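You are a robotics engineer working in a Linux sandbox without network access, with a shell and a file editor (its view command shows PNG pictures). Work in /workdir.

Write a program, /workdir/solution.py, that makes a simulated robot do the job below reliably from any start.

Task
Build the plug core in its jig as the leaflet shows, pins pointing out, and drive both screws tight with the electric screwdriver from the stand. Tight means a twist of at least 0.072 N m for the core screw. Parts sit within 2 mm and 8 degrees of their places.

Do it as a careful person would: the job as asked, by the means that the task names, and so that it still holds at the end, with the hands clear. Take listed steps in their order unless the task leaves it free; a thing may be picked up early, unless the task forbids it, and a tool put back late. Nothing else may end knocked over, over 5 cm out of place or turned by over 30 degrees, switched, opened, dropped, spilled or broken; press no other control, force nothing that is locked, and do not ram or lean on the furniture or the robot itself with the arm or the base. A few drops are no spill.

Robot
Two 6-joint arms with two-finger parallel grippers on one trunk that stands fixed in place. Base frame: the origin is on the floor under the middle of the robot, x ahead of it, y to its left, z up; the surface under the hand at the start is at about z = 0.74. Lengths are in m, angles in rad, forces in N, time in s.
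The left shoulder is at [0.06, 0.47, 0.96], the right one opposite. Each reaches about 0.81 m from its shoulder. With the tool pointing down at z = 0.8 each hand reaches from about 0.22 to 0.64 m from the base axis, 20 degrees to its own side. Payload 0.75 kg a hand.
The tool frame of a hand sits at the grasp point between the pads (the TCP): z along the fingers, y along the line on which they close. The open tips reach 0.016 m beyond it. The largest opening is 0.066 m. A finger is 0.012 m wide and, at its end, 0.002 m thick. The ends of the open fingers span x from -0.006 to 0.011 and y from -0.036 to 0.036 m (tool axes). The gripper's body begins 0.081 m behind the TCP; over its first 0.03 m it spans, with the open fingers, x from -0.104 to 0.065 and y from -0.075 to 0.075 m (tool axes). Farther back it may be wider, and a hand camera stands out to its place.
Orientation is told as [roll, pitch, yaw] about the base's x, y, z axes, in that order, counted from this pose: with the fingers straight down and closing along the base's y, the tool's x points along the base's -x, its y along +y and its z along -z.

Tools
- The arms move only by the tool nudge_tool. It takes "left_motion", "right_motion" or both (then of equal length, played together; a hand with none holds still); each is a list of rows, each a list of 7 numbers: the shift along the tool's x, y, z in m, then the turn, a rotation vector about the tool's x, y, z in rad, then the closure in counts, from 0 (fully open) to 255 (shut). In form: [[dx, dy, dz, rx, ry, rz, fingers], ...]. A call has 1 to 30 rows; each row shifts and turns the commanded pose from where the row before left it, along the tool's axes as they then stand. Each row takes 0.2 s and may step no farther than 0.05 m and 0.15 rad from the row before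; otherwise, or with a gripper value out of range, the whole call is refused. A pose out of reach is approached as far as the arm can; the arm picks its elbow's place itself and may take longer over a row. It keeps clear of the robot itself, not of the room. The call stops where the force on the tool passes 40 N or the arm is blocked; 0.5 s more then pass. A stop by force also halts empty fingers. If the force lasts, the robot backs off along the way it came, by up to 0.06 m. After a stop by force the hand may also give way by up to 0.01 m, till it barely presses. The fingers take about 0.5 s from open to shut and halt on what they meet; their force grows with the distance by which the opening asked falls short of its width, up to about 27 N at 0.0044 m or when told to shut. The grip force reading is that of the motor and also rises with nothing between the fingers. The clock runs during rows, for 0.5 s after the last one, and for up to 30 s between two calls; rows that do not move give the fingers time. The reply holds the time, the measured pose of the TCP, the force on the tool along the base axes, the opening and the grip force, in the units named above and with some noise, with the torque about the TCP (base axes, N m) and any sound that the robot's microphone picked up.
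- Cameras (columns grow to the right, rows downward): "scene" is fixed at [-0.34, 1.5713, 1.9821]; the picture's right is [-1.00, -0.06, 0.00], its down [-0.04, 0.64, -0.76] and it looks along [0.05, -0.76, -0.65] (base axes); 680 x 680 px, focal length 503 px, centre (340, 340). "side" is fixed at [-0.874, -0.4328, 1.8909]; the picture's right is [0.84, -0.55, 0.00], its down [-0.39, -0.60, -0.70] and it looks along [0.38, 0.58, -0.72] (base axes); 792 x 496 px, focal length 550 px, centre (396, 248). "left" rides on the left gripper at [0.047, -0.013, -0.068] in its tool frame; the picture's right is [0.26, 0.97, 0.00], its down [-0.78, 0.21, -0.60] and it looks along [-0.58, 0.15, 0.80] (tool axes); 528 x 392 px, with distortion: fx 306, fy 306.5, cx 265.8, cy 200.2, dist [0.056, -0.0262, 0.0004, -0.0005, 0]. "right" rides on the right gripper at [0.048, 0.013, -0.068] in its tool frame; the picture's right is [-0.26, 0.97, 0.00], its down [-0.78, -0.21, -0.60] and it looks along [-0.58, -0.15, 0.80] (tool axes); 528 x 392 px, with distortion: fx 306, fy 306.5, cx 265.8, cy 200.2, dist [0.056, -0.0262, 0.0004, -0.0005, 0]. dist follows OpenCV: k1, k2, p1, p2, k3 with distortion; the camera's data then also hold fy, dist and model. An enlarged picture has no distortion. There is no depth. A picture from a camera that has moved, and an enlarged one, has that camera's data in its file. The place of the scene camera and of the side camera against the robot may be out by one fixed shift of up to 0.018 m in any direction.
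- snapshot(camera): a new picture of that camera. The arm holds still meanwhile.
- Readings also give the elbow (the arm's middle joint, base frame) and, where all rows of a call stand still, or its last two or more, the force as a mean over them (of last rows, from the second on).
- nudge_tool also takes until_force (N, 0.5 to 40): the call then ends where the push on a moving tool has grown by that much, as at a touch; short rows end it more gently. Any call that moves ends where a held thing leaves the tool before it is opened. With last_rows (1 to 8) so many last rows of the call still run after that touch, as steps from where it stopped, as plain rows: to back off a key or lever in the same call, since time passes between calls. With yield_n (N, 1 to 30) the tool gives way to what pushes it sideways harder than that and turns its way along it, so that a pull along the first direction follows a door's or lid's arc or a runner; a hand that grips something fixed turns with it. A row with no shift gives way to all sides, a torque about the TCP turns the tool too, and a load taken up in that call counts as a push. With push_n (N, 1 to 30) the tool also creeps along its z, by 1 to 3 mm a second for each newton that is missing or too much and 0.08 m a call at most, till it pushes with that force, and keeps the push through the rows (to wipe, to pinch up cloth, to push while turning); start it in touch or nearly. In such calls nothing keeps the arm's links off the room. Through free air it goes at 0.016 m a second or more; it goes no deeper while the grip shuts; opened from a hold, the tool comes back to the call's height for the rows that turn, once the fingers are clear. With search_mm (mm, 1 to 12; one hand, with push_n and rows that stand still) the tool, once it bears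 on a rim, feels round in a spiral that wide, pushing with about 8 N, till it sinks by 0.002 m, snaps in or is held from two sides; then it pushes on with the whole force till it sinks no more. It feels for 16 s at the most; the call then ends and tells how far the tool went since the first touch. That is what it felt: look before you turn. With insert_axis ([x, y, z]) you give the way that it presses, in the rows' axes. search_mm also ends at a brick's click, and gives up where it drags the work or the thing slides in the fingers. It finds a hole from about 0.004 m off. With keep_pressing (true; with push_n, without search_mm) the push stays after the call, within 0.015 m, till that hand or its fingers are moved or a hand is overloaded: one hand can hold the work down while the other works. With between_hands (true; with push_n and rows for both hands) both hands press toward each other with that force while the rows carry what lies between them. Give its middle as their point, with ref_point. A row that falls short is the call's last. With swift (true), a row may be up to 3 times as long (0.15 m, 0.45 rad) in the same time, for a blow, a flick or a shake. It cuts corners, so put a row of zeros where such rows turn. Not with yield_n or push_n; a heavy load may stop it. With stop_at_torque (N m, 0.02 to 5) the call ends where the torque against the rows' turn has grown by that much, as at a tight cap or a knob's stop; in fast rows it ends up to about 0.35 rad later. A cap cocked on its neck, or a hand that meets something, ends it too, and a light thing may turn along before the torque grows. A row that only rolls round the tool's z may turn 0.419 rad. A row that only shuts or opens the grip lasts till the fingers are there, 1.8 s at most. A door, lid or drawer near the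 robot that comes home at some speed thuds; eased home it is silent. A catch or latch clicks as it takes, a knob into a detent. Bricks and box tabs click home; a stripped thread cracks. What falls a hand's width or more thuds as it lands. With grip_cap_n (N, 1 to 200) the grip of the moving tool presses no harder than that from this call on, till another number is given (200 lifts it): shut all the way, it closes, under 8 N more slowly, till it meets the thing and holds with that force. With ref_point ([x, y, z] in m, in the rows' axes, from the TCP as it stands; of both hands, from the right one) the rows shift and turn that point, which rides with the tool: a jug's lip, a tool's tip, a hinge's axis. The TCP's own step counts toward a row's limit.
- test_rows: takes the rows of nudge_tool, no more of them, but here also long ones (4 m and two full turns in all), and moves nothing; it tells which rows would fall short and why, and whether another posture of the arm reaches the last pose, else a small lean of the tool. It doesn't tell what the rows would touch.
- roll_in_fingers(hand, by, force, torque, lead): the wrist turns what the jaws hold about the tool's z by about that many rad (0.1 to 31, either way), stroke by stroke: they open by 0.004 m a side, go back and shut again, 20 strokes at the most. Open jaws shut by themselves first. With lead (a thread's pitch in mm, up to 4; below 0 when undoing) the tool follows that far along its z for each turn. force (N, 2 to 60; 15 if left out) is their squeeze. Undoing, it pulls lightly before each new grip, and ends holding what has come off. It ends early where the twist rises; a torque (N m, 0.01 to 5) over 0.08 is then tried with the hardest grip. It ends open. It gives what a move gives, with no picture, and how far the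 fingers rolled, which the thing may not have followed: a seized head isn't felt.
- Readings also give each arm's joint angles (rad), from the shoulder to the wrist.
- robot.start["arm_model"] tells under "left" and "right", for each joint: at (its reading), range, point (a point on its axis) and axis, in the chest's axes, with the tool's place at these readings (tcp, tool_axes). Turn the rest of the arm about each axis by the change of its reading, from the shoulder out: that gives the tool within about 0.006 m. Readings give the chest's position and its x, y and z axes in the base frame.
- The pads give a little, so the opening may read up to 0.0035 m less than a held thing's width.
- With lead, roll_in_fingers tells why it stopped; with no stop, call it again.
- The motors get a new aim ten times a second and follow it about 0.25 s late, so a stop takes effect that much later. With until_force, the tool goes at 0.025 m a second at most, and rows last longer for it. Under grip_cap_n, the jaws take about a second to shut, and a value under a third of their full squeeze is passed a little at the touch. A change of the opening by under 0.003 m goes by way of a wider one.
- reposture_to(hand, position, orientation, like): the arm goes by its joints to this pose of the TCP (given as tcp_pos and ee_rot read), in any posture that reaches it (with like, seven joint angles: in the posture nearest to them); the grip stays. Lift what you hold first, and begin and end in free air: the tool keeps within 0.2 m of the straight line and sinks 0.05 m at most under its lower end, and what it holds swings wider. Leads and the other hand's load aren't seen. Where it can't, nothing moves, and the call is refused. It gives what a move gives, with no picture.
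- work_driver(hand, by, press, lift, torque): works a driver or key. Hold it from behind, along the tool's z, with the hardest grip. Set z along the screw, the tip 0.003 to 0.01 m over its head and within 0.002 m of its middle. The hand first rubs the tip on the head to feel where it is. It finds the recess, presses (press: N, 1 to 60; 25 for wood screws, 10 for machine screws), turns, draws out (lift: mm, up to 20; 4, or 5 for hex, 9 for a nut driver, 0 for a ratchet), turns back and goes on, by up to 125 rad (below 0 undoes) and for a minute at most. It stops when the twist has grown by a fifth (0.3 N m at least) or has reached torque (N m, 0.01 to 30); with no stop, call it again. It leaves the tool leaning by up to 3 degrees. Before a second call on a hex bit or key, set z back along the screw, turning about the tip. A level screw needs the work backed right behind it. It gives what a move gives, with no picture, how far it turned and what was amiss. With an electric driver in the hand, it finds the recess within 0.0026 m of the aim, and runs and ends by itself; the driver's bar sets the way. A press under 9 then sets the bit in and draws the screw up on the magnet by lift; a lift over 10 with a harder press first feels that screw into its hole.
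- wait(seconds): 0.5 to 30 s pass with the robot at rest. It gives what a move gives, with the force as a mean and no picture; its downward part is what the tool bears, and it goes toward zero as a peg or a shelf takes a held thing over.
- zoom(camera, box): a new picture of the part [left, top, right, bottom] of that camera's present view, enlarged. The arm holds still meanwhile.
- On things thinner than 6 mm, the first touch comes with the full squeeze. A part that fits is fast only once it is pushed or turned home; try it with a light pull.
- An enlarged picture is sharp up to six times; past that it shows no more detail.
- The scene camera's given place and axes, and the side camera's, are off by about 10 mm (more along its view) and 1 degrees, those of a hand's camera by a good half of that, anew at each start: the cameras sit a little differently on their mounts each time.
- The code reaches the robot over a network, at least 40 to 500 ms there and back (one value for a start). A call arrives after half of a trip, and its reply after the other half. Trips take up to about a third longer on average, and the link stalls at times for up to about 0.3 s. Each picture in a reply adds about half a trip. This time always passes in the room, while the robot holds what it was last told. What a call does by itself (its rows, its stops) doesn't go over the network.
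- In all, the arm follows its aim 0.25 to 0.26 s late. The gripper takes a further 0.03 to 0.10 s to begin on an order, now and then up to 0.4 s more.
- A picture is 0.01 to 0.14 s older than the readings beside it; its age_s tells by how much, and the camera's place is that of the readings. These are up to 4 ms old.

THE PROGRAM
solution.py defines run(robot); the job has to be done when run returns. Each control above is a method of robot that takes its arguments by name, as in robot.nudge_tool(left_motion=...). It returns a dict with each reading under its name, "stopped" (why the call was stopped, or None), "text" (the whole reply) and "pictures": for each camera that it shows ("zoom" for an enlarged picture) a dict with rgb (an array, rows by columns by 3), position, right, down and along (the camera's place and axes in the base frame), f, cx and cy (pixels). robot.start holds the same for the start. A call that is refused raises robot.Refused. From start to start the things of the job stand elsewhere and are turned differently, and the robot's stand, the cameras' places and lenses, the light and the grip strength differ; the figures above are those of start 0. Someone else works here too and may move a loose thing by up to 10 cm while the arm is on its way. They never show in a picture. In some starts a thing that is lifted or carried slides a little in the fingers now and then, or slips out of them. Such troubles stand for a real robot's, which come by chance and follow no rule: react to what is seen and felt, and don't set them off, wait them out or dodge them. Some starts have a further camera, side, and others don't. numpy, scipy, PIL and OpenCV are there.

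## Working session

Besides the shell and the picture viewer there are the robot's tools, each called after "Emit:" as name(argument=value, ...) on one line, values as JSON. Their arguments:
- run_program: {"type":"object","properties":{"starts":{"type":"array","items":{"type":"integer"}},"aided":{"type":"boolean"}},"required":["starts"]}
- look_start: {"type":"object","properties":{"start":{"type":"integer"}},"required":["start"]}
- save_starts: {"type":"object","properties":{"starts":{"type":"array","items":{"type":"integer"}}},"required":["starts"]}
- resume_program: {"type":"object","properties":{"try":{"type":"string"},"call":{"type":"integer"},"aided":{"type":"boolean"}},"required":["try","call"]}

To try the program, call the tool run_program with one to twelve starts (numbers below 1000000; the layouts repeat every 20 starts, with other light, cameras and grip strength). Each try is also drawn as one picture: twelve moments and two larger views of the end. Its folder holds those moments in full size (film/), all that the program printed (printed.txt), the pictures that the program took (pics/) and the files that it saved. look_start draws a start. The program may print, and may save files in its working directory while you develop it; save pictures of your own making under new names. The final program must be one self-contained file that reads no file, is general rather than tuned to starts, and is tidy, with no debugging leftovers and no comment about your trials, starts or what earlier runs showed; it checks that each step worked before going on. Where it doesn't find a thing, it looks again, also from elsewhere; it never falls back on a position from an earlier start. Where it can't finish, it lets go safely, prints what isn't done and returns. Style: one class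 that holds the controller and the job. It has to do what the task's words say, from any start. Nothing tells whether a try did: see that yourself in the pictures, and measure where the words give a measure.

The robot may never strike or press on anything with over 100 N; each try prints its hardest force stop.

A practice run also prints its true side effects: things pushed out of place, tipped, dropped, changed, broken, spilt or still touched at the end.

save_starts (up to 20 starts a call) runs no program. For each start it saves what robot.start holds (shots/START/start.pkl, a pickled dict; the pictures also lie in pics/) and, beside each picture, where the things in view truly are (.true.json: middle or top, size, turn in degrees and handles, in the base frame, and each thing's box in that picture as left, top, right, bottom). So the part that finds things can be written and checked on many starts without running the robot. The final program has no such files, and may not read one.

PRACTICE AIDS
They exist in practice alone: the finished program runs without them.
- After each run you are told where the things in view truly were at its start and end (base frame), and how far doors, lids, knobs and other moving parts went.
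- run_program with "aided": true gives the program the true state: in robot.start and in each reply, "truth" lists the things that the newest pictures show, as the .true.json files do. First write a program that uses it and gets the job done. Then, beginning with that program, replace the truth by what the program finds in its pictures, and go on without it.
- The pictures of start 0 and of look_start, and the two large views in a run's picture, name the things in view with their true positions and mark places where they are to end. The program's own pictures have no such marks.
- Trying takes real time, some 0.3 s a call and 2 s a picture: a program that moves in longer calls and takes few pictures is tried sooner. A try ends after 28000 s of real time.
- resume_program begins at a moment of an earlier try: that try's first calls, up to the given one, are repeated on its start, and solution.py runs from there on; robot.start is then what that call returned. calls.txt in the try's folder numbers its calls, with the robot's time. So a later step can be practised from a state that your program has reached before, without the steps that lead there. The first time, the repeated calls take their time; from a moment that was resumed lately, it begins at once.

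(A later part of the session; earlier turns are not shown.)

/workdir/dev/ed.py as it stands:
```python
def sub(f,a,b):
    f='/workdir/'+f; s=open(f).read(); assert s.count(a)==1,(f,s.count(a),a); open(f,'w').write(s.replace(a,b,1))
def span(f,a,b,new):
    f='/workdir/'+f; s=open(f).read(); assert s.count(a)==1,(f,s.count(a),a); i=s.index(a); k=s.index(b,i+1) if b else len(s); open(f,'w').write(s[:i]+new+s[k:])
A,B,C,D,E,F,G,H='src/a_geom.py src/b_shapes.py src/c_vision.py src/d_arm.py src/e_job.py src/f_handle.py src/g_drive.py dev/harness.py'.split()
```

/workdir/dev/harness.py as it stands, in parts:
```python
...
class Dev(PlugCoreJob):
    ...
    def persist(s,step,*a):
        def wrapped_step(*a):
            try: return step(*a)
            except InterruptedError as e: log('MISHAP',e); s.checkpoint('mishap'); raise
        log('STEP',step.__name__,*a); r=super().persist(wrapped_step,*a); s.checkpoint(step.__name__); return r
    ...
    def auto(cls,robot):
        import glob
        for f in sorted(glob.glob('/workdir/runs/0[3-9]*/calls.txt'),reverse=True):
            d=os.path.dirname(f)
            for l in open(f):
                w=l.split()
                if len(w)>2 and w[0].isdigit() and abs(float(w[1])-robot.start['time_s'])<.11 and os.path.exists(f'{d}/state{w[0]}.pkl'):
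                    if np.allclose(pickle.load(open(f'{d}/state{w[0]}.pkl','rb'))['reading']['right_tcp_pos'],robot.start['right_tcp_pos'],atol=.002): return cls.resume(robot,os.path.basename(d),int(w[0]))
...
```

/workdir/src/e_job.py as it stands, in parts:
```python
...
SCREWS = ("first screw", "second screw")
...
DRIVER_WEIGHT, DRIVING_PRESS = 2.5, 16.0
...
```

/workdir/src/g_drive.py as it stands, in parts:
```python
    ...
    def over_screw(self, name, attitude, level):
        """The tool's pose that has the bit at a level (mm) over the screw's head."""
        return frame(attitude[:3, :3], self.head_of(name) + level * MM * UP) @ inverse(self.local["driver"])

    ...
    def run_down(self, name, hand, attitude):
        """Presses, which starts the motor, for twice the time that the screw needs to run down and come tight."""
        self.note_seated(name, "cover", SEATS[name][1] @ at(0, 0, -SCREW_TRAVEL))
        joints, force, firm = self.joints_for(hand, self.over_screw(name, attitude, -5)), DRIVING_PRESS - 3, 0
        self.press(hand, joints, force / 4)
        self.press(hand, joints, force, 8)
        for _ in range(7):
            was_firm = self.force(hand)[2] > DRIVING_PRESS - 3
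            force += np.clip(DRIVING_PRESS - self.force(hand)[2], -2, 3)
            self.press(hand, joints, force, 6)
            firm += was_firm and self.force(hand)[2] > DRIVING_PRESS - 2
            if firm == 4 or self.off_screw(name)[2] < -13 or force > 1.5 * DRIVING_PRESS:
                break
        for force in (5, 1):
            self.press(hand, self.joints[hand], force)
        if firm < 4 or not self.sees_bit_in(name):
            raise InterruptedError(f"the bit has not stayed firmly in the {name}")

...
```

```bash
cd /workdir && sed -n 331,630p src/e_job.py
```

```text
        """A picture of the hand's camera, enlarged to a ball round `centre` if that is given."""
        lens = self.robot.start["pictures"][hand]
        size = full = np.array(lens["rgb"].shape[1::-1])
        corner = np.zeros(2)
        if centre is not None:
            point = apply(inverse(self.camera(hand)), centre)
            size = full * np.clip(2 * radius / max(point[2], NEAR) * lens["f"] / full[1], 1 / 6, 1)
            corner = np.clip(project(as_picture(lens), point) - size / 2, 0, full - size)
        shot = self.robot.zoom(camera=hand, box=np.r_[corner, corner + size].astype(int).tolist())["pictures"]["zoom"]
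        axes = Rotation.from_matrix(np.c_[shot["right"], shot["down"], shot["along"]]).as_matrix()
        camera = frame(axes, shot["position"])
        self.nominal_mount.setdefault(hand, inverse(forward(hand, self.joints[hand])) @ camera)
        self.joints[hand] = backward(hand, camera @ inverse(self.nominal_mount[hand]))
        return as_picture(shot)

    def scene(self, hand, doubts):
        """Bodies and groups as the camera should see them; a free-standing thing doubted carries all that stand."""
        to_camera = inverse(self.camera(hand))
        bodies = [{"name": "fingers", "model": fingers_shape(self.opening(hand)), "pose": inverse(self.mount[hand]),
                   "groups": [], "fitted": False}]
        groups, anchor = dict.fromkeys(doubts), [name for name in doubts if not self.base[name]]
        for name in self.base:
            pose, stack = to_camera @ self.pose_of(name), self.stack_under(name)
            carriers = [other for other in doubts if other in stack or other in anchor and hand not in stack]
            bodies.append({"name": name, "model": SHAPES[kind_of(name)], "pose": pose, "groups": carriers,
                           "fitted": name in doubts, "match": 0.0, "shown": 0.0})
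            if name in doubts:
                pivot, step = pose, np.zeros(6)
                if self.socket[name] is not None:
                    step = step_between(self.socket[name], self.local[name])
                elif self.base[name] == hand:
                    pivot = facing(apply(bodies[0]["pose"], PAD), bodies[0]["pose"][:3, 1])
                elif self.base[name]:
                    pivot = facing(apply(to_camera, self.middle_of(name)))
                else:
                    pivot = pose @ inverse(self.local[name])
                groups[name] = {"pose": pivot, "spread": doubts[name], "step": step, "groups": carriers}
        return bodies, groups

    def match_needed(self, picture, bodies, number):
        """How well a body's edges must match; an empty pocket has much the outline of its part, but not its colour."""
        name = bodies[number]["name"]
        if self.base[name] != "holder":
            return 0.7 if name in POCKETS else 0.55
        masks, area = colour_masks(picture), render(picture, bodies, GREEN)[2] == number
        return 0.5 if np.sum((masks[COLOURS[kind_of(name)]] | masks["grey"]) & area) > 0.08 * area.sum() else 0.87

    def study(self, hand, picture, doubts):
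        """Fits the doubted things to a picture and notes their poses; returns how well those seen match.

        If the first is a free-standing thing, it is the mark by which the arm's readings are corrected.
        """
        bodies, groups = track(picture, *self.scene(hand, doubts))
        seen = {body["name"]: body["match"] for number, body in enumerate(bodies)
                if body["fitted"] and body["shown"] > 60 and body["match"] > self.match_needed(picture, bodies, number)}
        poses = {hand: inverse(self.mount[hand]), **{body["name"]: body["pose"] for body in bodies}}
        for name, group in groups.items():
            base = self.base[name]
            if not base and name not in seen:
                return {}
            if not base:
                self.learn(hand, name, group["pose"], group["doubt"])
            elif name in seen:
                self.local[name] = inverse(poses[base]) @ poses[name]
        return seen

    def find_mount(self, hand):
        """Finds how the camera sits on the hand from the outline of its fingers."""
        fits = []
        for opening in (40, OPEN):
            self.set_fingers(hand, opening)
            picture = self.picture(hand)
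            pose = inverse(self.nominal_mount[hand])
            fingers = {"name": "fingers", "model": fingers_shape(self.opening(hand)), "pose": pose,
                       "groups": ["fingers"], "fitted": True}
            groups = {"fingers": {"pose": pose, "spread": spread(6, 6, 6, 0.4, 0.4, 0.4), "step": np.zeros(6)}}
            trials = [np.r_[pose[2, :3] * depth * MM, 0, 0, 0] for depth in range(-12, 13, 3)]
            step = best_shift(shrunk(picture, 3), [fingers], groups, "fingers", GREEN, 25, trials)[1]
            move_group([fingers], groups, "fingers", step)
            fits += [body for body in track(picture, [fingers], groups)[0] if body["match"] > 0.55]
        if fits:
            steps = [step_between(pose, body["pose"]) for body in fits]
            self.mount[hand] = inverse(moved(pose, np.mean(steps, 0)))
        return bool(fits)

    def scan(self, hand):
        """Looks over the hand's whole view for those large things whose places are unknown."""
        wide = self.picture(hand)
        masks = colour_masks(wide)
        self.overviews.append((hand, self.joints[hand], wide, masks))
        for name in FIXTURES:
            if name in self.base and self.share_in_view(hand, wide, name) > 0.7:
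                if not self.study(hand, wide, {name: FAR}) and name not in BOLTED:
                    self.forget(name)
        for name in (*FIXTURES, *self.large_parts, *{"driver"} & set(self.last_seen)):
            for votes, point in self.patches(hand, wide, masks, name) if name not in self.base else ():
                if self.recognise(hand, wide, votes, point, name):
                    break
        return wide, masks

    def share_in_view(self, hand, picture, name):
        bodies, _ = self.scene(hand, {})
        body = next(body for body in bodies if body["name"] == name)
        pixels = project(picture, apply(body["pose"], body["model"]["points"]))
        free = sample(render(picture, bodies[:1], GREEN)[2], pixels, cv2.INTER_NEAREST) < 0
        return np.mean(free & np.all((pixels > 0) & (pixels < picture["rgb"].shape[1::-1]), 1))

    def votes_for(self, hand, picture, masks, name):
        """For each pixel 1 if it has the thing's colour, -1 if not, and 0 if something known may have it there."""
        colour, (bodies, _) = COLOURS[kind_of(name)], self.scene(hand, {})
        shades, _, owners = render(picture, bodies, GREEN)
        alike = [number for number, body in enumerate(bodies)
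                 if body["name"] in ("fingers", "driver", "leaflet") or COLOURS[kind_of(body["name"])] == colour]
        known = np.isin(owners, alike) | (colour == "black") & (shades.max(2) < 70)
        return np.float32(np.where(masks[colour], 1, -1) * (cv2.dilate(np.uint8(known), np.ones((5, 5))) == 0))

    def patches(self, hand, picture, masks, name):
        """Patches of the thing's colour and size that nothing known explains: votes for it, and its place."""
        kind, camera, votes = kind_of(name), self.camera(hand), self.votes_for(hand, picture, masks, name)
        mark, size = (masks["red"], 0.02) if kind == "stand" else (masks[COLOURS[kind]], size_of(name))
        heights = self.obstacles(*NAMES * (name in FIXTURES))[0] + (0.108 if kind == "stand" else 0.006)
        found = []
        for outline in cv2.findContours(np.uint8(mark & (votes != 0)), cv2.RETR_LIST, cv2.CHAIN_APPROX_NONE)[0]:
            if cv2.contourArea(outline, True) < -6:
                middle, sides, _ = cv2.minAreaRect(outline)
                depths = np.arange(0.05, 0.7, MM)
                sight = apply(camera, np.outer(depths, sight_lines(picture, middle)))
                hit = np.argmax(sight[:, 2] < height_under(heights, sight))
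                ratio = (max(sides) + 1) * depths[hit] / picture["f"] / size
                if hit and 0.4 < ratio < 1.7 and self.on_bench(sight[hit]):
                    found.append((abs(np.log(ratio)), sight[hit]))
        return [(votes, point) for _, point in sorted(found, key=lambda patch: patch[0])[:3]]

    def on_bench(self, points, margin=0.0):
        """Whether points lie over this station's part of the bench, to which the jig is bolted."""
        if "jig" not in self.base:
            return np.all(abs(points[..., :2] - (0.44, 0)) < (0.28, 0.52), -1)
        return np.all(abs(apply(inverse(self.pose_of("jig")), points)[..., :2]) + margin < (0.385, 0.23), -1)

    def likely_poses(self, hand, picture, votes, spot, kind, rests, count, reach):
        """The attitudes and poses (camera frame) in which a thing near that spot fits the picture, best first."""
        options, stride = [], 6 if size_of(kind) > 0.1 else 15
        for rest in rests:
            yaws = np.arange(0, 360 if abs(rest[2, 2]) < 0.999 else ALIKE_AFTER.get(kind, 360), stride) - 180
            poses = inverse(self.camera(hand)) @ np.array([frame(about_z(yaw * DEG), spot) @ rest for yaw in yaws])
            options += [(score, kind, rest, pose)
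                        for score, pose in outline_fits(picture, votes, SHAPES[kind], poses, reach)[:count]]
        return [option[1:] for option in sorted(options, key=lambda option: -option[0]) if option[0] > 0.3]

    def best_pose(self, hand, picture, name, options, doubt):
        """Fits the options to the picture's edges and returns the best one's body, with its attitude and doubt."""
        fits = []
        for kind, rest, pose in options:
            bodies = self.scene(hand, {})[0][:1 if name in FIXTURES else None]
            bodies.append({"name": name, "kind": kind, "rest": rest, "model": SHAPES[kind], "pose": pose,
                           "groups": [name], "fitted": True})
            if kind == "stand":
                bodies.insert(1, dict(bodies[-1], name="driver", model=SHAPES["driver"], fitted=False))
            pivot = frame(self.camera(hand)[:3, :3].T, pose[:3, 3])
            groups = {name: {"pose": pivot, "spread": doubt, "step": np.zeros(6)}}
            refine(shrunk(picture, 3), bodies, groups, GREEN, (8, 5, 3))
            fits.append((bodies, groups))
        fits = [track(picture, *fit) for fit in sorted(fits, key=lambda fit: -evidence(fit[0]))[:4]]
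        bodies, groups = max(fits, key=lambda fit: evidence(fit[0]))
        return dict(bodies[-1], doubt=groups[name].get("doubt"))

    def recognise(self, hand, wide, votes, point, name):
        """Tries a large thing in every attitude on a patch of its colour, and notes it if it fits."""
        kind, size = kind_of(name), size_of(name)
        spot = np.r_[point[:2], TABLE if name in FIXTURES else height_under(self.obstacles()[0], point)]
        options = [option for rival in (("shell", "cover") if kind in ("shell", "cover") else (kind,))
                   for option in self.likely_poses(hand, wide, votes, spot, rival, resting_poses(rival), 8, size / 3)]
        if not options:
            return False
        close = self.picture(hand, apply(self.camera(hand) @ options[0][2], SHAPES[kind]["points"].mean(0)),
                             0.8 * size + 0.01)
        found = [self.best_pose(hand, close, name, options, spread(15, 15, 10, 3, 3, 10))]
        prop = self.prop_near(spot, size) if name in self.last_seen and name not in FIXTURES else None
        if prop and found[0]["match"] < 0.75 and name != "driver":
            options += self.likely_poses(hand, wide, votes, spot, kind, leaning_poses(kind), 2, size / 3)
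            found.append(self.best_pose(hand, close, name, options, spread(5, 5, 5, 12, 12, 12)))
        body = max(found, key=lambda body: evidence([body]))
        hidden = body["shown"] < 1.3 * size / body["pose"][2, 3] * close["f"]
        if hidden or body["kind"] != kind or body["match"] < (0.8 if name in BOLTED else 0.6):
            return False
        pose = self.camera(hand) @ body["pose"]
        rest = max(resting_poses(kind), key=lambda rest: rest[2, :3] @ pose[2, :3])
        if prop and rest[2, :3] @ pose[2, :3] < np.cos(6 * DEG):
            self.note_carried(name, prop, pose)
            return True
        self.note_standing(name, laid_flat(pose, rest, spot[2]), height_doubt=(0.3 if name in FIXTURES else 2) * MM)
        self.learn(hand, name, body["pose"] @ inverse(self.local[name]), body["doubt"])
        if name == "stand" and "driver" not in (*self.base, *self.last_seen):
            self.note_seated("driver", "stand", DRIVER_SOCKET)
        return True

    def close_look(self, hand, name, point, reach):
        """A close picture of where a small part may lie, and its likeliest poses there, each with its attitude."""
        kind, size = kind_of(name), size_of(name)
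        prop = self.prop_near(point, size)
        if prop:
            self.study(hand, self.picture(hand, point, 0.07), self.doubts_about(hand, prop))
        look = self.picture(hand, point, reach + size)
        look.update(camera=self.camera(hand), bodies=self.scene(hand, {})[0])
        brush = np.ones((2 + int(MM / length(point - look["camera"][:3, 3]) * look["f"]),) * 2)
        edges = cv2.morphologyEx(render(look, look["bodies"], GREEN)[0].sum(2), cv2.MORPH_GRADIENT, brush)
        look["known"] = dict(look, edges=np.float32(edges > 0))
        votes = self.votes_for(hand, look, colour_masks(look), name)
        spot, options, guesses = np.r_[point[:2], height_under(self.obstacles()[0], point)], [], []
        for flat in (True, False)[:1 + bool(prop)]:
            rests = resting_poses(kind) if flat else leaning_poses(kind)
            for _, rest, pose in self.likely_poses(hand, look, votes, spot, kind, rests, 3 if flat else 1, reach)[:8]:
                options.append((rest if flat else None, look["camera"] @ pose))
        if prop == "holder":
            pockets = [self.pose_of(prop) @ at(*POCKETS[other], SLOT_FLOOR) for other in POCKETS if kind in other]
            options += [(None, pose) for pose in pockets if length(pose[:3, 3] - point) < reach + size / 2]
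        for rest, pose in options:
            pose, bodies = fit_to_looks([look], SHAPES[kind], pose, LEANING if rest is None else LYING)
            guesses.append({"pose": pose, "rest": rest, "bodies": bodies})
        return look, sorted(guesses, key=worth, reverse=True)[:5]

    def identify(self, name, look, guesses):
        """Tests guesses at a small part's pose from two more sides, and notes the best if it holds."""
        model, looks = SHAPES[kind_of(name)], [look]
        point = apply(guesses[0]["pose"], model["points"].mean(0))
        views = self.views_of(point, 0.15, (5, -10, 20), 0.7) + self.views_of(point, 0.24, (5, -10, 20, -30), 0.5)
        for hand, pose in views[:2]:
            self.travel(hand, pose)
            look, more = self.close_look(hand, name, point, 10 * MM)
            looks, guesses = looks + [look], guesses + more
        heights = self.obstacles()[0]
        for guess in guesses:
            pose, rest = fit_to_looks(looks, model, guess["pose"], LOOSE)[0], guess["rest"]
            if rest is not None:
                points = apply(pose, np.vstack([model["points"], model["centre"]]))
                floors = height_under(heights, points)
                pose = laid_flat(pose, rest, floors[abs(floors - points[:, 2].min()).argmin()])
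            guess.update(pose=pose, bodies=fit_to_looks(looks, model, pose, spread(1.5, 1.5, 0.15, 1, 1, 1.8))[1])
        best = max(guesses, key=worth)
        if not views or evidence(best["bodies"]) < 130 or np.mean([body["match"] for body in best["bodies"]]) < 0.68:
            return False
        if best["rest"] is None:
            self.note_carried(name, self.prop_near(point, 0.1), best["pose"])
        else:
            self.note_standing(name, best["pose"], 5 * MM)
        return True

    def prop_near(self, point, reach):
        """The fixture, if any, against which a thing at that point may lean."""
        gaps = [(max((abs(apply(inverse(self.pose_of(name)), point)) - SHAPES[name]["points"].max(0))[:2]), name)
                for name in FIXTURES if name in self.base]
        return min(gaps + [(reach / 2, "")])[1]

    def find_leaflet(self):
        """Finds the leaflet's easel as a long straight border between green table and white paper."""
        cell = 0.005
        ground = lattice(np.arange(0, 1.1, cell), np.arange(-0.8, 0.8, cell), [TABLE]).reshape(220, 320, 3)
        green = pale = np.zeros(ground.shape[:2], bool)
        for hand, joints, picture, masks in self.overviews:
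            camera = true_pose(hand, joints, self.estimate[self.slots[hand]]) @ self.mount[hand]
            pixels = np.float32(project(picture, apply(inverse(camera), ground)))
            green = green | (cv2.remap(np.uint8(masks["green"]), pixels, None, cv2.INTER_NEAREST) > 0)
            pale = pale | (cv2.remap(np.uint8(masks["pale"]), pixels, None, cv2.INTER_NEAREST) > 0)
        votes = np.float32(np.where(green, -1, pale))
        offsets = lattice(np.arange(-55, 56), np.arange(-55, 56), [0]).reshape(111, 111, 3) * cell
        fits = []
        for yaw in np.arange(-135, -44, 1.5) * DEG:
            along, back, _ = np.moveaxis(offsets @ about_z(yaw), -1, 0)
            stencil = np.where((abs(along) < 0.21) & (back > 0), 1, -1) * (abs(along) < 0.25) * (abs(back) < 0.03)
            scores = cv2.filter2D(votes, -1, np.float32(stencil / abs(stencil).sum())) * (ground[..., 0] < 0.75)
            scores *= abs(ground[..., 1]) < 0.45
            fits.append((scores.max(), frame(about_z(yaw), ground.reshape(-1, 3)[scores.argmax()])))
        score, pose = max(fits, key=lambda fit: fit[0])
        if score > 0.45:
            self.note_standing("leaflet", pose)
            for name in [name for name in SEATS if name in self.base]:
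                along, back, _ = apply(inverse(pose), self.middle_of(name))
                if back > 0 and abs(along) < 0.21 + back:
                    del self.base[name]

    def survey(self):
        """Looks over the bench from above with both hands."""
        for hand in HANDS:
            self.reset_aim(hand)
        for pitch, heading in ((-8, 0), (5, 20), (-15, -20)):
            for hand, side in (("right", -1), ("left", 1)):
                for y in (0.02, 0.14, 0.26)[::-side]:
                    self.travel(hand, hand_pose((0.25, side * y, 1.04), -side * (8 + heading) * DEG, pitch * DEG))
                    if hand in self.mount or self.find_mount(hand):
                        self.scan(hand)
            self.find_leaflet()
            if all(name in self.base for name in (*FIXTURES, "leaflet")):
                break
```

```bash
cd /workdir && cat src/f_handle.py
```

```text
    def middle_of(self, name):
        return apply(self.pose_of(name), SHAPES[kind_of(name)]["points"].mean(0))

    def doubt_of(self, name):
        base = self.base[name]
        if base in HANDS:
            return MEASURED if name in POCKETS else HELD_DRIVER if name == "driver" else HELD
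        if self.socket[name] is None:
            return LOOSE if base else CLOSE
        if base == "holder":
            return TOTTERING if name in SCREWS else POCKETED
        return THREADED if name in SCREWS else SEATED

    def doubts_about(self, hand, name):
        """How far the thing may be off, with all that it stands in or bears, and what the hand holds."""
        bottoms = (self.stack_under(name)[0], hand)
        stacks = sorted((self.stack_under(other) for other in self.base), key=len)
        return {stack[-1]: self.doubt_of(stack[-1]) for stack in stacks if stack[0] in bottoms}

    def look_at(self, hand, name, radius=0.035):
        return self.study(hand, self.picture(hand, self.middle_of(name), radius), self.doubts_about(hand, name))

    def sees_hold(self, name, picture):
        """Finds anew how a thing sits in the fingers."""
        hand = self.base[name]
        bodies, groups = self.scene(hand, {name: PINCHED if name in POCKETS else 2 * self.doubt_of(name)})
        if name in POCKETS:
            body, seen = fit_small_hold(picture, bodies, groups, name, 0.1 if name in SCREWS else 0.22)
        else:
            body = fit_large_hold(picture, bodies, groups, name)
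            seen = body["match"] > (0.85 if name == "driver" else 0.6)
        if seen:
            self.local[name] = self.mount[hand] @ body["pose"]
        return seen

    def measure_hold(self, name, near):
        """Carries a part to near that pose, but with bare table behind it, and sees how it sits in the fingers."""
        hand, middle = self.base[name], apply(near, SHAPES[kind_of(name)]["points"].mean(0))
        camera = near @ inverse(self.local[name]) @ self.mount[hand]
        shifts = lattice(range(-160, 161, 20), range(-160, 161, 20), (10, 40)) * MM
        sight = middle + np.outer(np.arange(0, 0.2, 0.005), unit(middle - camera[:3, 3])) + shifts[:, None]
        heights = height_under(self.obstacles()[-1], sight)
        clutter = np.sum((heights > TABLE + MM) & (sight[..., 2] > TABLE - 0.015) & (sight[..., 2] < heights + 0.02), 1)
        poses = [shifted(near, shift) for shift in shifts]
        choice = self.easiest(name, poses, 3 * clutter + 20 * length(shifts), 0)
        self.travel(hand, (near if choice is None else poses[choice]) @ inverse(self.local[name]))
        return self.sees_hold(name, self.picture(hand, self.middle_of(name), 0.012 + size_of(name) / 2))

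    def sees_held(self, name, beside, centre, radius):
        """Measures in one picture a held thing and what is beside it; small parts are taken as last measured."""
        hand = self.base[name]
        for width in (radius, radius + 0.03):
            picture, hold = self.picture(hand, centre, width), self.local[name]
            seen = self.study(hand, picture, self.doubts_about(hand, beside))
            if name not in POCKETS and seen.get(name, 0) < (0.93 if name == "driver" else 0.65):
                self.local[name] = hold
                if not self.sees_hold(name, picture):
                    continue
                seen = self.study(hand, picture, {**self.doubts_about(hand, beside), name: MEASURED})
            if seen and (name == "cover" or seen.get(beside, 0) > (0.68 if name == "driver" else 0)):
                return True
        return False

    def views_of(self, point, distance, pitches=(-15, 0, -30, -45), apart=0.45):
        """Hands and poses from which a camera sees the point, the easiest first, each from another side."""
        maps, views = self.obstacles(), []
        for hand in self.mount:
            bearing = np.arctan2(*(point - SHOULDERS[hand])[1::-1])
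            spot = apply(self.mount[hand], unit(np.array([0, -0.2, 1])) * distance)
            angles = lattice(np.arange(-150, 151, 30), pitches, [0])[:, :2]
            poses = np.array([hand_pose(point, bearing + side * DEG, pitch * DEG) @ frame(None, TIP - spot)
                              for side, pitch in angles])
            sight = np.linspace(self.mount[hand][:3, 3], spot, 20)
            costs = strain(self.joints_for(hand, poses)) + np.sum(((angles - (0, pitches[0])) / (120, 40)) ** 2, 1)
            costs += 3 * (headroom(maps[1], poses, sight) < -0.025) + self.variety(len(costs))
            costs[self.clearance(hand, poses, OPEN, maps[1:]) < 0.012] = np.inf
            views += [(cost, hand, pose) for cost, pose in zip(costs, poses) if np.isfinite(cost)]
        chosen = []
        for _, hand, pose in sorted(views, key=lambda view: view[0]):
            if all(length((pose @ self.mount[hand] - other @ self.mount[by])[:3, 3]) > apart * distance
                   for by, other in chosen):
                chosen.append((hand, pose))
        return chosen

    def find(self, name):
        """Looks for a thing all over the bench, beginning where it was last seen."""
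        if name in self.base:
            return
        for other in ("shell", "cover"):
            if name in ("shell", "cover", "tray") and self.base.get(other, True) is None:
                self.forget(other)
        near = self.last_seen.setdefault(name, self.middle_of("holder") if name in POCKETS else np.r_[0.4, 0, TABLE])
        spots = lattice((0.26, 0.41, 0.56, 0.68), np.arange(-0.375, 0.4, 0.15), [TABLE])
        spots = sorted(spots[self.on_bench(spots, -0.03)], key=lambda spot: length(spot - near))
        tiles = apply(self.pose_of("jig"), lattice(range(-54, 55, 36), (-32, 0, 32), [20]) * MM) if self.done else []
        rounds = [(np.r_[near[:2], TABLE], 3, [])] + [(spot, 1, []) for spot in spots]
        rounds.insert(4, (np.mean(tiles, 0) if self.done else near, 3, tiles))
        for point, count, also in rounds:
            for hand, pose in (self.views_of(point, 0.22) or self.views_of(point, 0.36, (0, 15, -15)))[:count]:
                self.travel(hand, pose)
                wide, masks = self.scan(hand)
                if name in POCKETS:
                    self.search(hand, name, [*(patch[1] for patch in self.patches(hand, wide, masks, name)), *also])
                if name in self.base:
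                    return
        self.setbacks += 3
        raise InterruptedError(f"the {name} is nowhere to be seen")

    def search(self, hand, name, points):
        """Looks closely at places where a small part may lie, and follows up the most promising."""
        leads = [self.close_look(hand, name, point, 18 * MM) for point in points]
        leads = [lead for lead in leads if lead[1] and lead[1][0]["bodies"][0]["match"] > 0.7]
        for lead in sorted(leads, key=lambda lead: -worth(lead[1][0]))[:2]:
            if self.identify(name, *lead):
                break

    def look_into_holder(self):
        """Notes which of the small parts are in the holder's pockets."""
        self.find("holder")
        for hand, pose in self.views_of(self.middle_of("holder"), 0.19)[:3]:
            wanted = [name for name in POCKETS if name not in (*self.base, *self.last_seen)]
            if not wanted:
                break
            self.travel(hand, pose)
            picture = self.picture(hand, self.middle_of("holder"), 0.08)
            if not self.study(hand, picture, {"holder": FAR}):
                self.forget("holder")
                raise InterruptedError("the holder is not where it was")
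            for name in wanted:
                self.note_seated(name, "holder", at(*POCKETS[name], SLOT_FLOOR))
            seen = self.study(hand, picture, self.doubts_about(hand, "holder"))
            for name in set(wanted) - set(seen):
                del self.base[name]

    def locate(self, name):
        """Makes sure that the places of a part and of all that stands round it are known."""
        for other in (*FIXTURES, *self.large_parts):
            self.find(other)
        if name in POCKETS and name not in (*self.base, *self.last_seen):
            self.look_into_holder()
        self.find(name)

    # ------------------------------------------------------------ planning

    def variety(self, count):
        """Costs drawn by chance, so that what has gone wrong is tried in another way."""
        return max(self.setbacks - 1, 0) * self.chance.random(count)

    def goals_of(self, name):
        """The poses to which a thing must be brought: far enough into its seat to be let go, or onto the core."""
        if name == "driver":
            return [frame(about_z(angle * DEG), self.over_seat("core", 33)[:3, 3]) for angle in range(0, 360, 10)]
        base, seat = SEATS[name]
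        seat = raised(self.pose_of(base) @ seat, (SEAT_DEPTHS[kind_of(name)] - GUIDED) * MM)
        return [seat @ symmetry for symmetry in symmetries(kind_of(name))]

    def over_stand(self, level):
        """The driver's poses with its bit at a level (mm) over the stand's hole, turned each way."""
        return [self.pose_of("stand") @ frame(about_z(angle * DEG), (STAND_TOP + level) * MM * UP)
                for angle in DRIVER_TURNS]

    def reach_costs(self, hand, tools, widths, maps, slack=0.0):
        """The cost of each pose of the tool round a thing of that width; tight room for the fingers costs extra."""
        costs = np.where(tools[:, 2, 2] < np.where(tools[:, 2, 3] > TABLE + 0.08, 0.2, -0.5), 0.0, np.inf)
        for height in (0, HOVER):
            rows = np.isfinite(costs)
            if rows.any():
                costs[rows] += strain(self.joints_for(hand, frame(None, height * UP) @ tools[rows]), 10 * slack)
        for width in np.unique(widths):
            for gap, heights, penalty in ((1, maps, np.inf), (5, maps, np.inf), (5, maps[:2] + maps[3:], 2),
                                          (10, maps, 1.3), (16, maps, 0.7)):
                rows = (widths == width) & np.isfinite(costs)
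                if rows.any():
                    spare = self.clearance(hand, tools[rows], width + gap, heights)
                    costs[rows] += np.where(spare > -slack, 0, penalty)
        return costs

    def grip_costs(self, name, pose, maps, skew=0):
        """The cost of every grip of every hand on the thing at that pose."""
        table = GRIPS[kind_of(name)]
        tools = pose @ table["pose"] @ skewed(skew)
        return np.concatenate([table["cost"] / 2 + self.reach_costs(hand, tools, table["width"], maps)
                               for hand in self.mount])

    def free_spots(self, name):
        """Points on the table with the most room round them, near where both arms reach."""
        room = cv2.distanceTransform(np.uint8(self.obstacles(name)[0] < TABLE + MM), cv2.DIST_L2, 3) * MM
        spots = lattice(np.arange(0.24, 0.6, 0.01), np.arange(-0.36, 0.36, 0.01), [TABLE])
        spots = spots[self.on_bench(spots, 0.04 + size_of(name) / 2)]
        scores = np.minimum(height_under(room, spots), size_of(name) / 2 + 0.04) - 0.1 * length(spots[:, :2] - (0.36, 0))
        chosen = []
        for _ in range(4):
            chosen.append(spots[scores.argmax()])
            scores[length(spots - chosen[-1]) < 0.07] = -np.inf
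        return chosen

    def stopovers(self, name, rests):
        """Poses on the table in those attitudes; what it costs to go on from each of them, and with each grip."""
        maps = self.obstacles(name)
        stops = [frame(about_z(yaw * DEG), spot) @ rest
                 for rest, spot, yaw in itertools.product(rests, self.free_spots(name), range(0, 360, 30))]
        stops = [stop @ twin for stop in stops for twin in symmetries(kind_of(name))[::6 if name in SCREWS else 1]]
        there = np.array([self.grip_costs(name, stop, maps) for stop in stops])
        with_grip = np.min([self.grip_costs(name, goal, maps) for goal in self.goals_of(name)], 0)
        for _ in range(3):
            from_stop = np.min(there + with_grip, 1)
            with_grip = np.minimum(with_grip, DETOUR + np.min(there + from_stop[:, None], 0))
        return stops, from_stop, with_grip

    def plan_grip(self, name):
        """Hand, grip, width and skew by which a thing gets to its goal, if need be by way of the table."""
        def joints(pose):
            return np.vstack([self.joints_for(hand, pose @ table["pose"]) for hand in self.mount])

        maps, table, pose = self.obstacles(name), GRIPS[kind_of(name)], self.pose_of(name)
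        placing = np.min([self.grip_costs(name, goal, maps) + wrist_turn(name, joints(pose), joints(goal))
                          for goal in self.goals_of(name)], 0)
        if name == "driver":
            placing = np.minimum(placing, 30) * self.driver_is_away() + np.min(
                [self.grip_costs(name, goal, maps) for goal in self.over_stand(0)] + abs(DRIVER_TURNS)[:, None] / 5, 0)
        for leeway, skew in ((1, 0), (3.5, 0), (3.5, 12), (3.5, -12)):
            taking = self.grip_costs(name, raised(pose, leeway * MM), maps, skew)
            costs = taking + placing
            if costs.min() > DETOUR + 4 and np.isfinite(taking.min()) and name != "driver":
                costs = taking + self.stopovers(name, resting_poses(kind_of(name)))[2]
            if np.isfinite(costs.min()):
                hand, grip = divmod(np.argmin(costs + self.variety(len(costs))), len(table["cost"]))
                return list(self.mount)[hand], table["pose"][grip], table["width"][grip], skew
        self.forget(name)
        raise InterruptedError(f"no hand can get at the {name}")

    def easiest(self, name, goals, costs=0.0, slack=3 * MM):
        """The number of the pose to which the held thing is brought most easily; None if it gets to none."""
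        hand = self.base[name]
        tools = np.array(goals) @ inverse(self.local[name])
        costs = (costs + self.reach_costs(hand, tools, np.full(len(tools), self.opening(hand)), self.obstacles(), slack)
                 + wrist_turn(name, self.joints[hand], self.joints_for(hand, tools)))
        return costs.argmin() if np.isfinite(costs.min()) else None

    # ------------------------------------------------------------ handling the parts

    def open_round(self, hand, name, pose, width, gaps):
        """Opens the fingers round a part by the widest of the gaps for which there is room at that pose."""
        maps = self.obstacles(name)
        roomy = [gap for gap in gaps if self.clearance(hand, pose[None], width + gap + 1, maps)[0] > -2.5 * MM]
        self.set_fingers(hand, width + max(roomy, default=gaps[0]))

    def pinch(self, hand, name, grip, width):
        """Shuts the fingers on a thing, which their pads centre and set square."""
        self.set_fingers(hand, 0)
        if self.opening(hand) > width + 1.5:
            self.set_fingers(hand, self.opening(hand) + 4)
            self.approach(hand, raised(self.tool(hand), 3 * MM), tolerance=1 * MM, tries=3)
            self.set_fingers(hand, 0)
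        if not -min(3.5, width / 2) < self.opening(hand) - width < 1.5:
            self.set_fingers(hand, max(self.opening(hand), width) + 6)
            if self.setbacks and name in SEATS:
                self.forget(name)
            raise InterruptedError(f"the fingers missed the {name}")
        off = step_between(self.pose_of(name) @ grip, self.tool(hand)) * (1, 0, 1, 0, 1, 0)
        self.note_carried(name, hand, self.tool(hand) @ inverse(moved(grip, off)))

    def rise(self, hand, gently, height):
        tool = self.tool(hand)
        self.approach(hand, raised(tool, gently), tolerance=2 * MM, stride=4 * MM, tries=1)
        self.approach(hand, raised(tool, height), tolerance=4 * MM, stride=HOVER, tries=1)

    def draw_out(self, hand, point=TIP):
        """Lifts the hand with a shake and no sideways load, for what it holds would else drag the work along."""
        self.relax(hand)
        tool = self.tool(hand)
        self.stir(hand, [raised(tool, height * MM) for height in range(11)], [0.8 * MM] * 10 + [0], point)
        self.steer(hand, [self.joints_for(hand, raised(tool, 30 * MM))], False)

    def confirm(self, hand, name, radius):
        """Looks at a thing that is to be taken, and forgets its place if it is not there."""
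        for width in (radius, 2 * radius):
            seen = self.look_at(hand, name, width)
            if name in seen:
                return
        self.forget(next(other for other in self.stack_under(name) if other not in (*seen, *BOLTED, *self.done)))
        raise InterruptedError(f"the {name} is not where it was")

    def pick(self, name, hand, grip, width, skew):
        def goal(height):
            return raised(self.pose_of(name) @ grip @ skewed(skew), height)

        self.open_round(hand, name, goal(12 * MM), width, (5, 10, 15, 24))
        self.travel(hand, goal(HOVER))
        for radius, height, tolerance in ((0.06, 16 * MM, 1.5 * MM), (0.035, 11 * MM, 0.8 * MM)):
            self.confirm(hand, name, radius)
            if np.isinf(self.reach_costs(hand, goal(3 * MM)[None], width, self.obstacles(name), 5 * MM)):
                raise InterruptedError(f"there is no room for that grip on the {name}")
            self.approach(hand, goal(height), tolerance=tolerance, stride=12 * MM, tries=4)
        self.open_round(hand, name, goal(0), width, (5, 7, 10, 13))
        overlap = (apply(self.pose_of(name), SHAPES[kind_of(name)]["points"])[:, 2].max()
                   - apply(goal(0), TIP_CORNERS)[:, 2].min())
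        self.lower(hand, goal(-4 * MM if overlap < 5 * MM else -0.5 * MM))
        self.relax(hand)
        self.pinch(hand, name, grip, width)
        self.rise(hand, 9 * MM, HOVER)

    def let_go(self, name, hand):
        """Opens the fingers without letting the arm spring down or aside."""
        self.relax(hand)
        self.open_round(hand, name, self.tool(hand), self.opening(hand), (5, 7, 10))

    def put_down(self, name, hand):
        """Sets the held part on the table so that it can be taken better, or else just as it hangs."""
        def goal(height):
            return raised(stops[choice], height) @ inverse(self.local[name])

        self.measure_hold(name, self.pose_of(name))
        rests = [*resting_poses(kind_of(name)), laid_down(kind_of(name), FINGERS_DOWN @ self.local[name][:3, :3])]
        stops, costs, _ = self.stopovers(name, rests)
        costs = np.minimum(costs, 60)
        costs[-len(stops) // len(rests):] = 80
        for look in (True, False):
            choice = self.easiest(name, stops, costs, 2 * MM if look else 5 * MM)
            choice = self.easiest(name, stops, costs, 20 * MM) if choice is None else choice
            if choice is None:
                raise RuntimeError(f"the {name} cannot be set down")
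            self.travel(hand, goal(HOVER))
            if look:
                self.scan(hand)
        self.approach(hand, goal(6 * MM), tolerance=1.5 * MM, stride=12 * MM, tries=3)
        self.lower(hand, goal(-5 * MM))
        self.let_go(name, hand)
        self.forget(name)
        self.rise(hand, 12 * MM, HOVER + 15 * MM)
        self.set_fingers(hand, OPEN)

    def stir(self, hand, poses, radii, point=TIP):
        """Leads the tool through poses while the wrist circles a point of it by the given radii."""
        angles = 1.15 * np.arange(len(poses))
        sideways = np.linalg.pinv(arm_jacobian(hand, self.joints[hand], point)[[0, 1, 5], 3:], 0.05)[:, :2]
        circles = np.c_[np.cos(angles), np.sin(angles)] * np.array(radii)[:, None] @ sideways.T
        self.steer(hand, self.joints_for(hand, np.array(poses)), False, np.pad(circles, ((0, 0), (3, 0))))

    def over_seat(self, name, level, slide=(0, 0), dip=(0, 0)):
        """The part's pose at a level (mm) over its seat, slid aside (mm) and dipped toward one corner."""
        base, seat = SEATS[name]
        tilt = np.array(ENTRY_TILTS[kind_of(name)]) * (-dip[1], dip[0]) * DEG
        return moved(self.pose_of(base) @ seat, np.r_[np.r_[slide, level] * MM, tilt, 0])

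    def off_seat(self, name):
        return apply(inverse(self.over_seat(name, 0)), self.pose_of(name)[:3, 3]) / MM

    def feel_in(self, name, hand, dip):
        """Sets the held part on the rim of its seat with one corner dipping in, and slides it till it sinks.

        It comes down along the camera's line of sight, on which its place is least well known.
        """
        def goal(*place):
            return self.over_seat(name, *place) @ inverse(self.local[name])

        def on_sight(distance):
            return goal(rim + distance * sight[2], distance * sight[:2] - 0.9 * corner, dip)

        depth, corner, point = SEAT_DEPTHS[kind_of(name)], np.sign(dip), self.local[name][:3, 3]
        sight = unit(apply(inverse(self.over_seat(name, depth)), self.camera(hand)[:3, 3]))
        rim, push, circles = depth + 0.3, np.zeros(2), [0.8 * MM] * 6 + [0]
        self.approach(hand, raised(on_sight(2), 2.5 * MM), point, 0.6 * MM, 4)
        for distance in (2, 0, -2):
            self.lower(hand, raised(on_sight(distance), -0.5 * MM), point)
        self.lower(hand, goal(depth - 5, self.off_seat(name)[:2], dip), point)
        rim = self.off_seat(name)[2]
        for slide in (0, 0.7, 1.4, 2, 2):
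            off, force = self.off_seat(name), self.force(hand)
            if off[2] < max(rim - 2.5, depth - 4, 1.5) or length(force[:2]) > 6.5:
                break
            push += 0.4 * (slide * corner - off[:2]) * (length(force[:2]) < 4)
            self.load[hand] = np.clip(self.load[hand] - 0.4 * (TOUCH - force[2]), -3, 0)
            self.stir(hand, [goal(off[2] - 2, slide * corner + push, dip)] * 7, circles, point)
        self.load[hand], off = 0, self.off_seat(name)
        self.stir(hand, [goal(off[2] - 1.5, off[:2], dip * share) for share in np.linspace(1, 0, 7)], circles, point)
        levels = np.arange(depth - GUIDED + 1)
        free = self.clearance(hand, np.array([goal(level) for level in levels]), self.opening(hand), self.obstacles()) > 0
        self.lower(hand, goal(min(levels[free], default=levels[-1]) - 2, self.off_seat(name)[:2]), point)

    def insert(self, name, hand, symmetry):
        """Tries to put the held part into its seat, that way round, and lets go if it sinks."""
        def sees_it(radius):
            return self.sees_held(name, base, self.over_seat(name, depth + 8)[:3, 3], radius + size_of(name) / 3)

        base, depth = SEATS[name][0], SEAT_DEPTHS[kind_of(name)]
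        self.local[name] = self.local[name] @ inverse(symmetry)
        dips = lattice((1, -1, 0.3, -0.3), (1, -1, 0.3, -0.3), [0])[:, :2]
        costs = 10 * (2 - abs(dips).sum(1))
        for _ in range(4):
            if name in POCKETS and not self.measure_hold(name, self.over_seat(name, HOVER / MM)):
                break
            choice = self.easiest(name, [self.over_seat(name, depth - GUIDED, dip=dip) for dip in dips], costs)
            if choice is None:
                break
            costs[choice] += 9
            self.travel(hand, self.over_seat(name, HOVER / MM) @ inverse(self.local[name]))
            if not sees_it(0.05):
                break
            above = self.over_seat(name, depth + 10, dip=dips[choice])
            self.approach(hand, above @ inverse(self.local[name]), self.local[name][:3, 3], 1.5 * MM, 3, 15 * MM)
            if not sees_it(0.03):
                break
            self.feel_in(name, hand, dips[choice])
            if self.off_seat(name)[2] < depth - (3 if name in POCKETS else 1.5):
                self.let_go(name, hand)
                self.note_seated(name, *SEATS[name])
                self.rise(hand, 9 * MM, 25 * MM)
                self.set_fingers(hand, OPEN)
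                return True
            self.draw_out(hand)
        return False

    def sits_right(self, hand, name):
        picture = self.picture(hand, self.middle_of(name), 0.045)
        self.local[name] = self.socket[name]
        seen = self.study(hand, picture, {**self.doubts_about(hand, name), name: UNPROVEN})
        off = step_between(self.socket[name], self.local[name])
        self.local[name] = self.socket[name]
        askew = length(off[3:5 if name in SCREWS else 6]) > (9 if name in POCKETS else 5) * DEG
        return seen.get(name, 0) > 0.7 and length(off[:3]) < 1.8 * MM and not askew

    def is_seen_seated(self, name):
        """Whether a part sits as noted, seen aslant from where a hand is or else from several sides."""
        middle = self.middle_of(name)
        for hand in sorted(set(self.mount) - self.parked):
            sight = middle - self.camera(hand)[:3, 3]
            in_view = length(sight) < 0.18 and unit(sight) @ self.camera(hand)[:3, 2] > 0.8
            if in_view and unit(sight)[2] > -np.cos(18 * DEG) and self.sits_right(hand, name):
                return True
        for hand, pose in self.views_of(middle, 0.14, (10, 0, 25))[:5 if name in self.done else 3]:
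            self.travel(hand, pose)
            if self.sits_right(hand, name):
                return True
        return False

    def is_home(self, name):
        """Looks whether a part sits home, and keeps the list of those that do."""
        self.note_seated(name, *SEATS[name])
        if self.is_seen_seated(name):
            self.done.add(name)
        else:
            self.done.discard(name)
            self.forget(name)
        return name in self.done

    def fit(self, name):
        """Brings a part from wherever it is into its seat."""
        place = self.middle_of(name) if name in self.base else self.last_seen.get(name, UP)
        at_seat = name in self.done or length((place - self.over_seat(name, 0)[:3, 3])[:2]) < 10 * MM
        if at_seat and self.base.get(name) not in HANDS and self.is_home(name):
            return
        for _ in range(4):
            if self.base.get(name) not in HANDS:
                self.locate(name)
                self.pick(name, *self.plan_grip(name))
            hand, choice = self.base[name], self.easiest(name, self.goals_of(name))
            if choice is None or not self.insert(name, hand, symmetries(kind_of(name))[choice]):
                self.put_down(name, hand)
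            elif self.is_home(name):
                return
            if choice is not None and name in STEPS:
                self.mend(name)
        raise InterruptedError(f"the {name} does not go home")

    def mend(self, name):
        """Sees to it that the parts before this one, as far as they show, still sit home."""
        for earlier in STEPS[STEPS.index("cover") if name in SCREWS else 0:STEPS.index(name)]:
            self.persist(self.fit, earlier)
```

```bash
cd /workdir && ls runs | tail -15; grep -E "FELT|S check" runs/039_start79/log.txt | cut -c1-220
```

```text
034_start34
035_start42
036_start23
036_start35
036_start37
036_start38
036_start40
036_start45
036_start51
036_start64
036_start66
036_start79
037_start35
038_start79
039_start79
[881] S check [-1.96  1.06 -0.3 ] [0.1, -1.3, 0.2] [([0.536, -0.06, 0.774], 0, -91.0), ([0.503, -0.06, 0.774], 0, 2.0), ([0.535, -0.059, 0.937], 0, -80.0), ([0.534, -0.06, 0.784], None, -0.1)]
[882] FELT 3.2 [-2.1 -1.4  3.1] [-2.57  1.34  1.25]
[883] FELT 13.0 [0.75 0.53 8.61] [-0.83  1.   -2.07]
[884] FELT 16.0 [ 0.54  0.3  10.84] [-0.56  0.81 -3.68]
[885] FELT 19.0 [ 1.6   0.52 12.43] [-0.73  0.05 -5.9 ]
[886] FELT 22.0 [ 1.18  0.16 16.43] [-0.67 -0.74 -6.15]
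[887] FELT 21.6 [ 0.65 -0.06 16.33] [-1.32 -1.88 -7.22]
[888] FELT 21.2 [ 0.88 -0.6  16.29] [-1.77 -2.21 -8.2 ]
[889] FELT 21.0 [ 0.6  -0.55 15.5 ] [-1.35 -3.27 -8.86]
[890] FELT 21.5 [ 1.32 -0.07 15.32] [-1.15 -3.43 -8.98]
[891] FELT 5.0 [ 0.3 -0.2 -0.4] [-1.95 -3.59 -9.35]
[892] FELT 1.0 [ 1.7  0.4 -0.4] [-2.1  -3.56 -9.89]
[894] S check [-0.57  0.54 -4.37] [1.7, 0.4, -2.9] [([0.536, -0.06, 0.769], 0, -8.0), ([0.503, -0.06, 0.774], 0, 1.0), ([0.537, -0.063, 0.93], 1, -81.0), ([0.536, -0.06, 0.777], None, -5328.7)]
[913] S check [-0.31  1.6  -5.15] [-2.6, -1.3, 0.5] [([0.537, -0.06, 0.769], 0, -8.0), ([0.504, -0.06, 0.774], 0, -5.0), ([0.504, -0.06, 0.934], 0, -80.0), ([0.504, -0.06, 0.781], None, -5328.7)]
[914] FELT 3.2 [-2.8 -1.5  3.3] [-0.98  1.58 -1.8 ]
[915] FELT 13.0 [-0.23 -0.14 10.18] [-0.94  1.91 -3.54]
[916] FELT 16.0 [-0.48 -0.26 12.8 ] [-0.78  1.89 -5.56]
[917] FELT 19.0 [-0.12 -0.07 15.68] [-0.48  1.81 -6.37]
[918] FELT 19.3 [-0.57 -0.3  16.38] [ 0.43  0.6  -7.31]
[919] FELT 18.9 [-0.53 -0.53 15.37] [ 0.45 -0.24 -8.54]
[920] FELT 19.6 [-0.04 -0.52 15.42] [ 0.52 -0.25 -9.35]
[921] FELT 20.1 [ 0.57 -0.14 15.53] [ 0.64  0.   -9.18]
[922] FELT 5.0 [-1.1 -1.5  3.1] [ 0.31 -0.12 -8.94]
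[923] FELT 1.0 [-2.5 -0.5 -0.2] [ 0.28 -0.15 -8.74]
[925] S check [-0.43  1.44 -5.17] [-2.5, -0.5, -2.7] [([0.537, -0.06, 0.769], 0, -8.0), ([0.504, -0.06, 0.769], 0, 80.0), ([0.507, -0.063, 0.931], 2, -81.0), ([0.504, -0.06, 0.778], None, -10531.8)]
```

```bash
cd /workdir/dev && python - <<'E'
from ed import *
sub(G,"self.over_screw(name, attitude, -5)), DRIVING_PRESS - 3, 0","self.over_screw(name, attitude, -5)), DRIVING_PRESS, 0")
sub(G,"""        for _ in range(7):
            was_firm""","""        for _ in range(9):
            was_firm""")
sub(G,"force > 1.5 * DRIVING_PRESS","force > 1.7 * DRIVING_PRESS")
E
cd /workdir && cat > dev/x.py <<'E'
def run(robot):
    j=Dev.auto(robot)
    print(j.base, j.setbacks); j.setbacks=0
    j.persist(j.return_driver); j.persist(j.settle_core); print([j.persist(j.is_seen_seated,n) for n in SCREWS]); j.persist(j.free_hands)
E
./mk x; ls runs/036_start35/state7[6-9]*.pkl runs/036_start40/state7[0-4]*.pkl; grep -nE "STEP|CHECKPOINT|MISHAP" runs/036_start35/log.txt | tail -22 | cut -c1-120
```

```text
runs/036_start35/state788.pkl
runs/036_start35/state791.pkl
runs/036_start35/state792.pkl
runs/036_start35/state794.pkl
runs/036_start40/state700.pkl
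runs/036_start40/state71.pkl
runs/036_start40/state729.pkl
runs/036_start40/state73.pkl
runs/036_start40/state733.pkl
runs/036_start40/state734.pkl
runs/036_start40/state735.pkl
359:[517] STEP fit cutout
363:[518] CHECKPOINT fit t=760
364:[518] STEP fit carrier
368:[519] CHECKPOINT fit t=760
369:[519] STEP fit cover
402:[578] CHECKPOINT fit t=859
403:[578] STEP fit first screw
436:[631] CHECKPOINT fit t=932
437:[631] STEP fit second screw
473:[689] CHECKPOINT fit t=1013
474:[689] STEP drive first screw
500:[738] CHECKPOINT drive t=1082
501:[738] STEP drive second screw
519:[759] CHECKPOINT drive t=1109
520:[759] STEP return_driver
533:[788] CHECKPOINT return_driver t=1139
534:[788] STEP is_seen_seated first screw
538:[791] CHECKPOINT is_seen_seated t=1152
539:[791] STEP is_seen_seated second screw
542:[792] CHECKPOINT is_seen_seated t=1152
561:[792] STEP free_hands
562:[794] CHECKPOINT free_hands t=1164
```

Emit:
resume_program(try="036_start35", call=788, aided=true)

```text
start 35: the program ran to its end; ended at 1358 s after 92 calls; force stops 0; side effects: none; picture: runs/040_start35/film.png
truly, at the start (base frame, m): core shell middle [0.455, 0.241, 0.75], turned 68.0 degrees; core cover middle [0.426, 0.164, 0.752], turned -104.0 degrees; contact fork middle [0.358, -0.124, 0.752], turned -68.0 degrees; contact fork middle [0.378, -0.172, 0.752], turned -68.0 degrees; divider middle [0.398, -0.222, 0.752], turned -68.0 degrees; thermal cutout middle [0.29, 0.158, 0.748], turned -157.0 degrees; prong carrier middle [0.332, -0.176, 0.752], turned -68.0 degrees; core screw middle [0.349, -0.218, 0.755], turned -68.0 degrees; core screw middle [0.361, -0.248, 0.755], turned -68.0 degrees; electric cross screwdriver middle [0.539, -0.23, 0.899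], turned -90.0 degrees; shell tray middle [0.438, 0.21, 0.747], turned -104.0 degrees; way bar (green end pushed in: it drives in; red: o middle [0.534, -0.23, 0.848], slid to 0.005 (shut -0.005, open 0.005); core parts holder middle [0.357, -0.18, 0.745], turned -68.0 degrees; core leaflet middle [0.747, 0.076, 0.873], turned -75.0 degrees; safety shutter middle [0.44, 0.457, 0.75], turned -90.0 degrees
truly, at the end (base frame, m): core shell middle [0.47, -0.015, 0.758], turned -90.0 degrees; core cover middle [0.47, -0.014, 0.768], turned -90.0 degrees; prong carrier middle [0.47, -0.045, 0.764], turned -90.0 degrees; core screw middle [0.486, -0.01, 0.769], turned -11.0 degrees; core screw middle [0.453, -0.01, 0.769], turned -27.0 degrees; rocker switch middle [0.375, 0.515, 0.765], turned -90.0 degrees; surge module middle [0.375, 0.573, 0.754], turned -90.0 degrees; cord inlet middle [0.375, 0.457, 0.755], turned -90.0 degrees; safety shutter middle [0.44, 0.515, 0.75], turned -90.0 degrees; safety shutter middle [0.44, 0.573, 0.75], turned -90.0 degrees; safety shutter middle [0.44, 0.457, 0.75], turned -90.0 degrees; strip parts tray middle [0.445, 0.515, 0.747], turned -90.0 degrees; socket face middle [0.509, 0.515, 0.75], turned -90.0 degrees; socket face middle [0.509, 0.573, 0.75], turned -90.0 degrees; socket face middle [0.509, 0.457, 0.75], turned -90.0 degrees; electric cross screwdriver middle [0.542, -0.232, 0.899], turned -90.0 degrees
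truly, parts that move: way bar (green end pushed in: it drives in; red: o slides from -5 (shut) to 5 (open) mm: 5 at the start, 5 to 5 on the way, 5 at the end; electric cross screwdriver shaft turns from 0 (shut) to 360 (open) degrees: -9229.2 at the start, -9254.5 to -9229.1 on the way, -9254.5 at the end
{'holder': None, 'jig': None, 'stand': None, 'driver': 'stand', 'tray': None, 'shell': 'jig', 'cover': 'shell', 'leaflet': None, 'first fork': 'shell', 'second fork': 'shell', 'divider': 'shell', 'carrier': 'shell', 'first screw': 'cover', 'second screw': 'cover', 'cutout': 'shell'} 0
[True, True]
```

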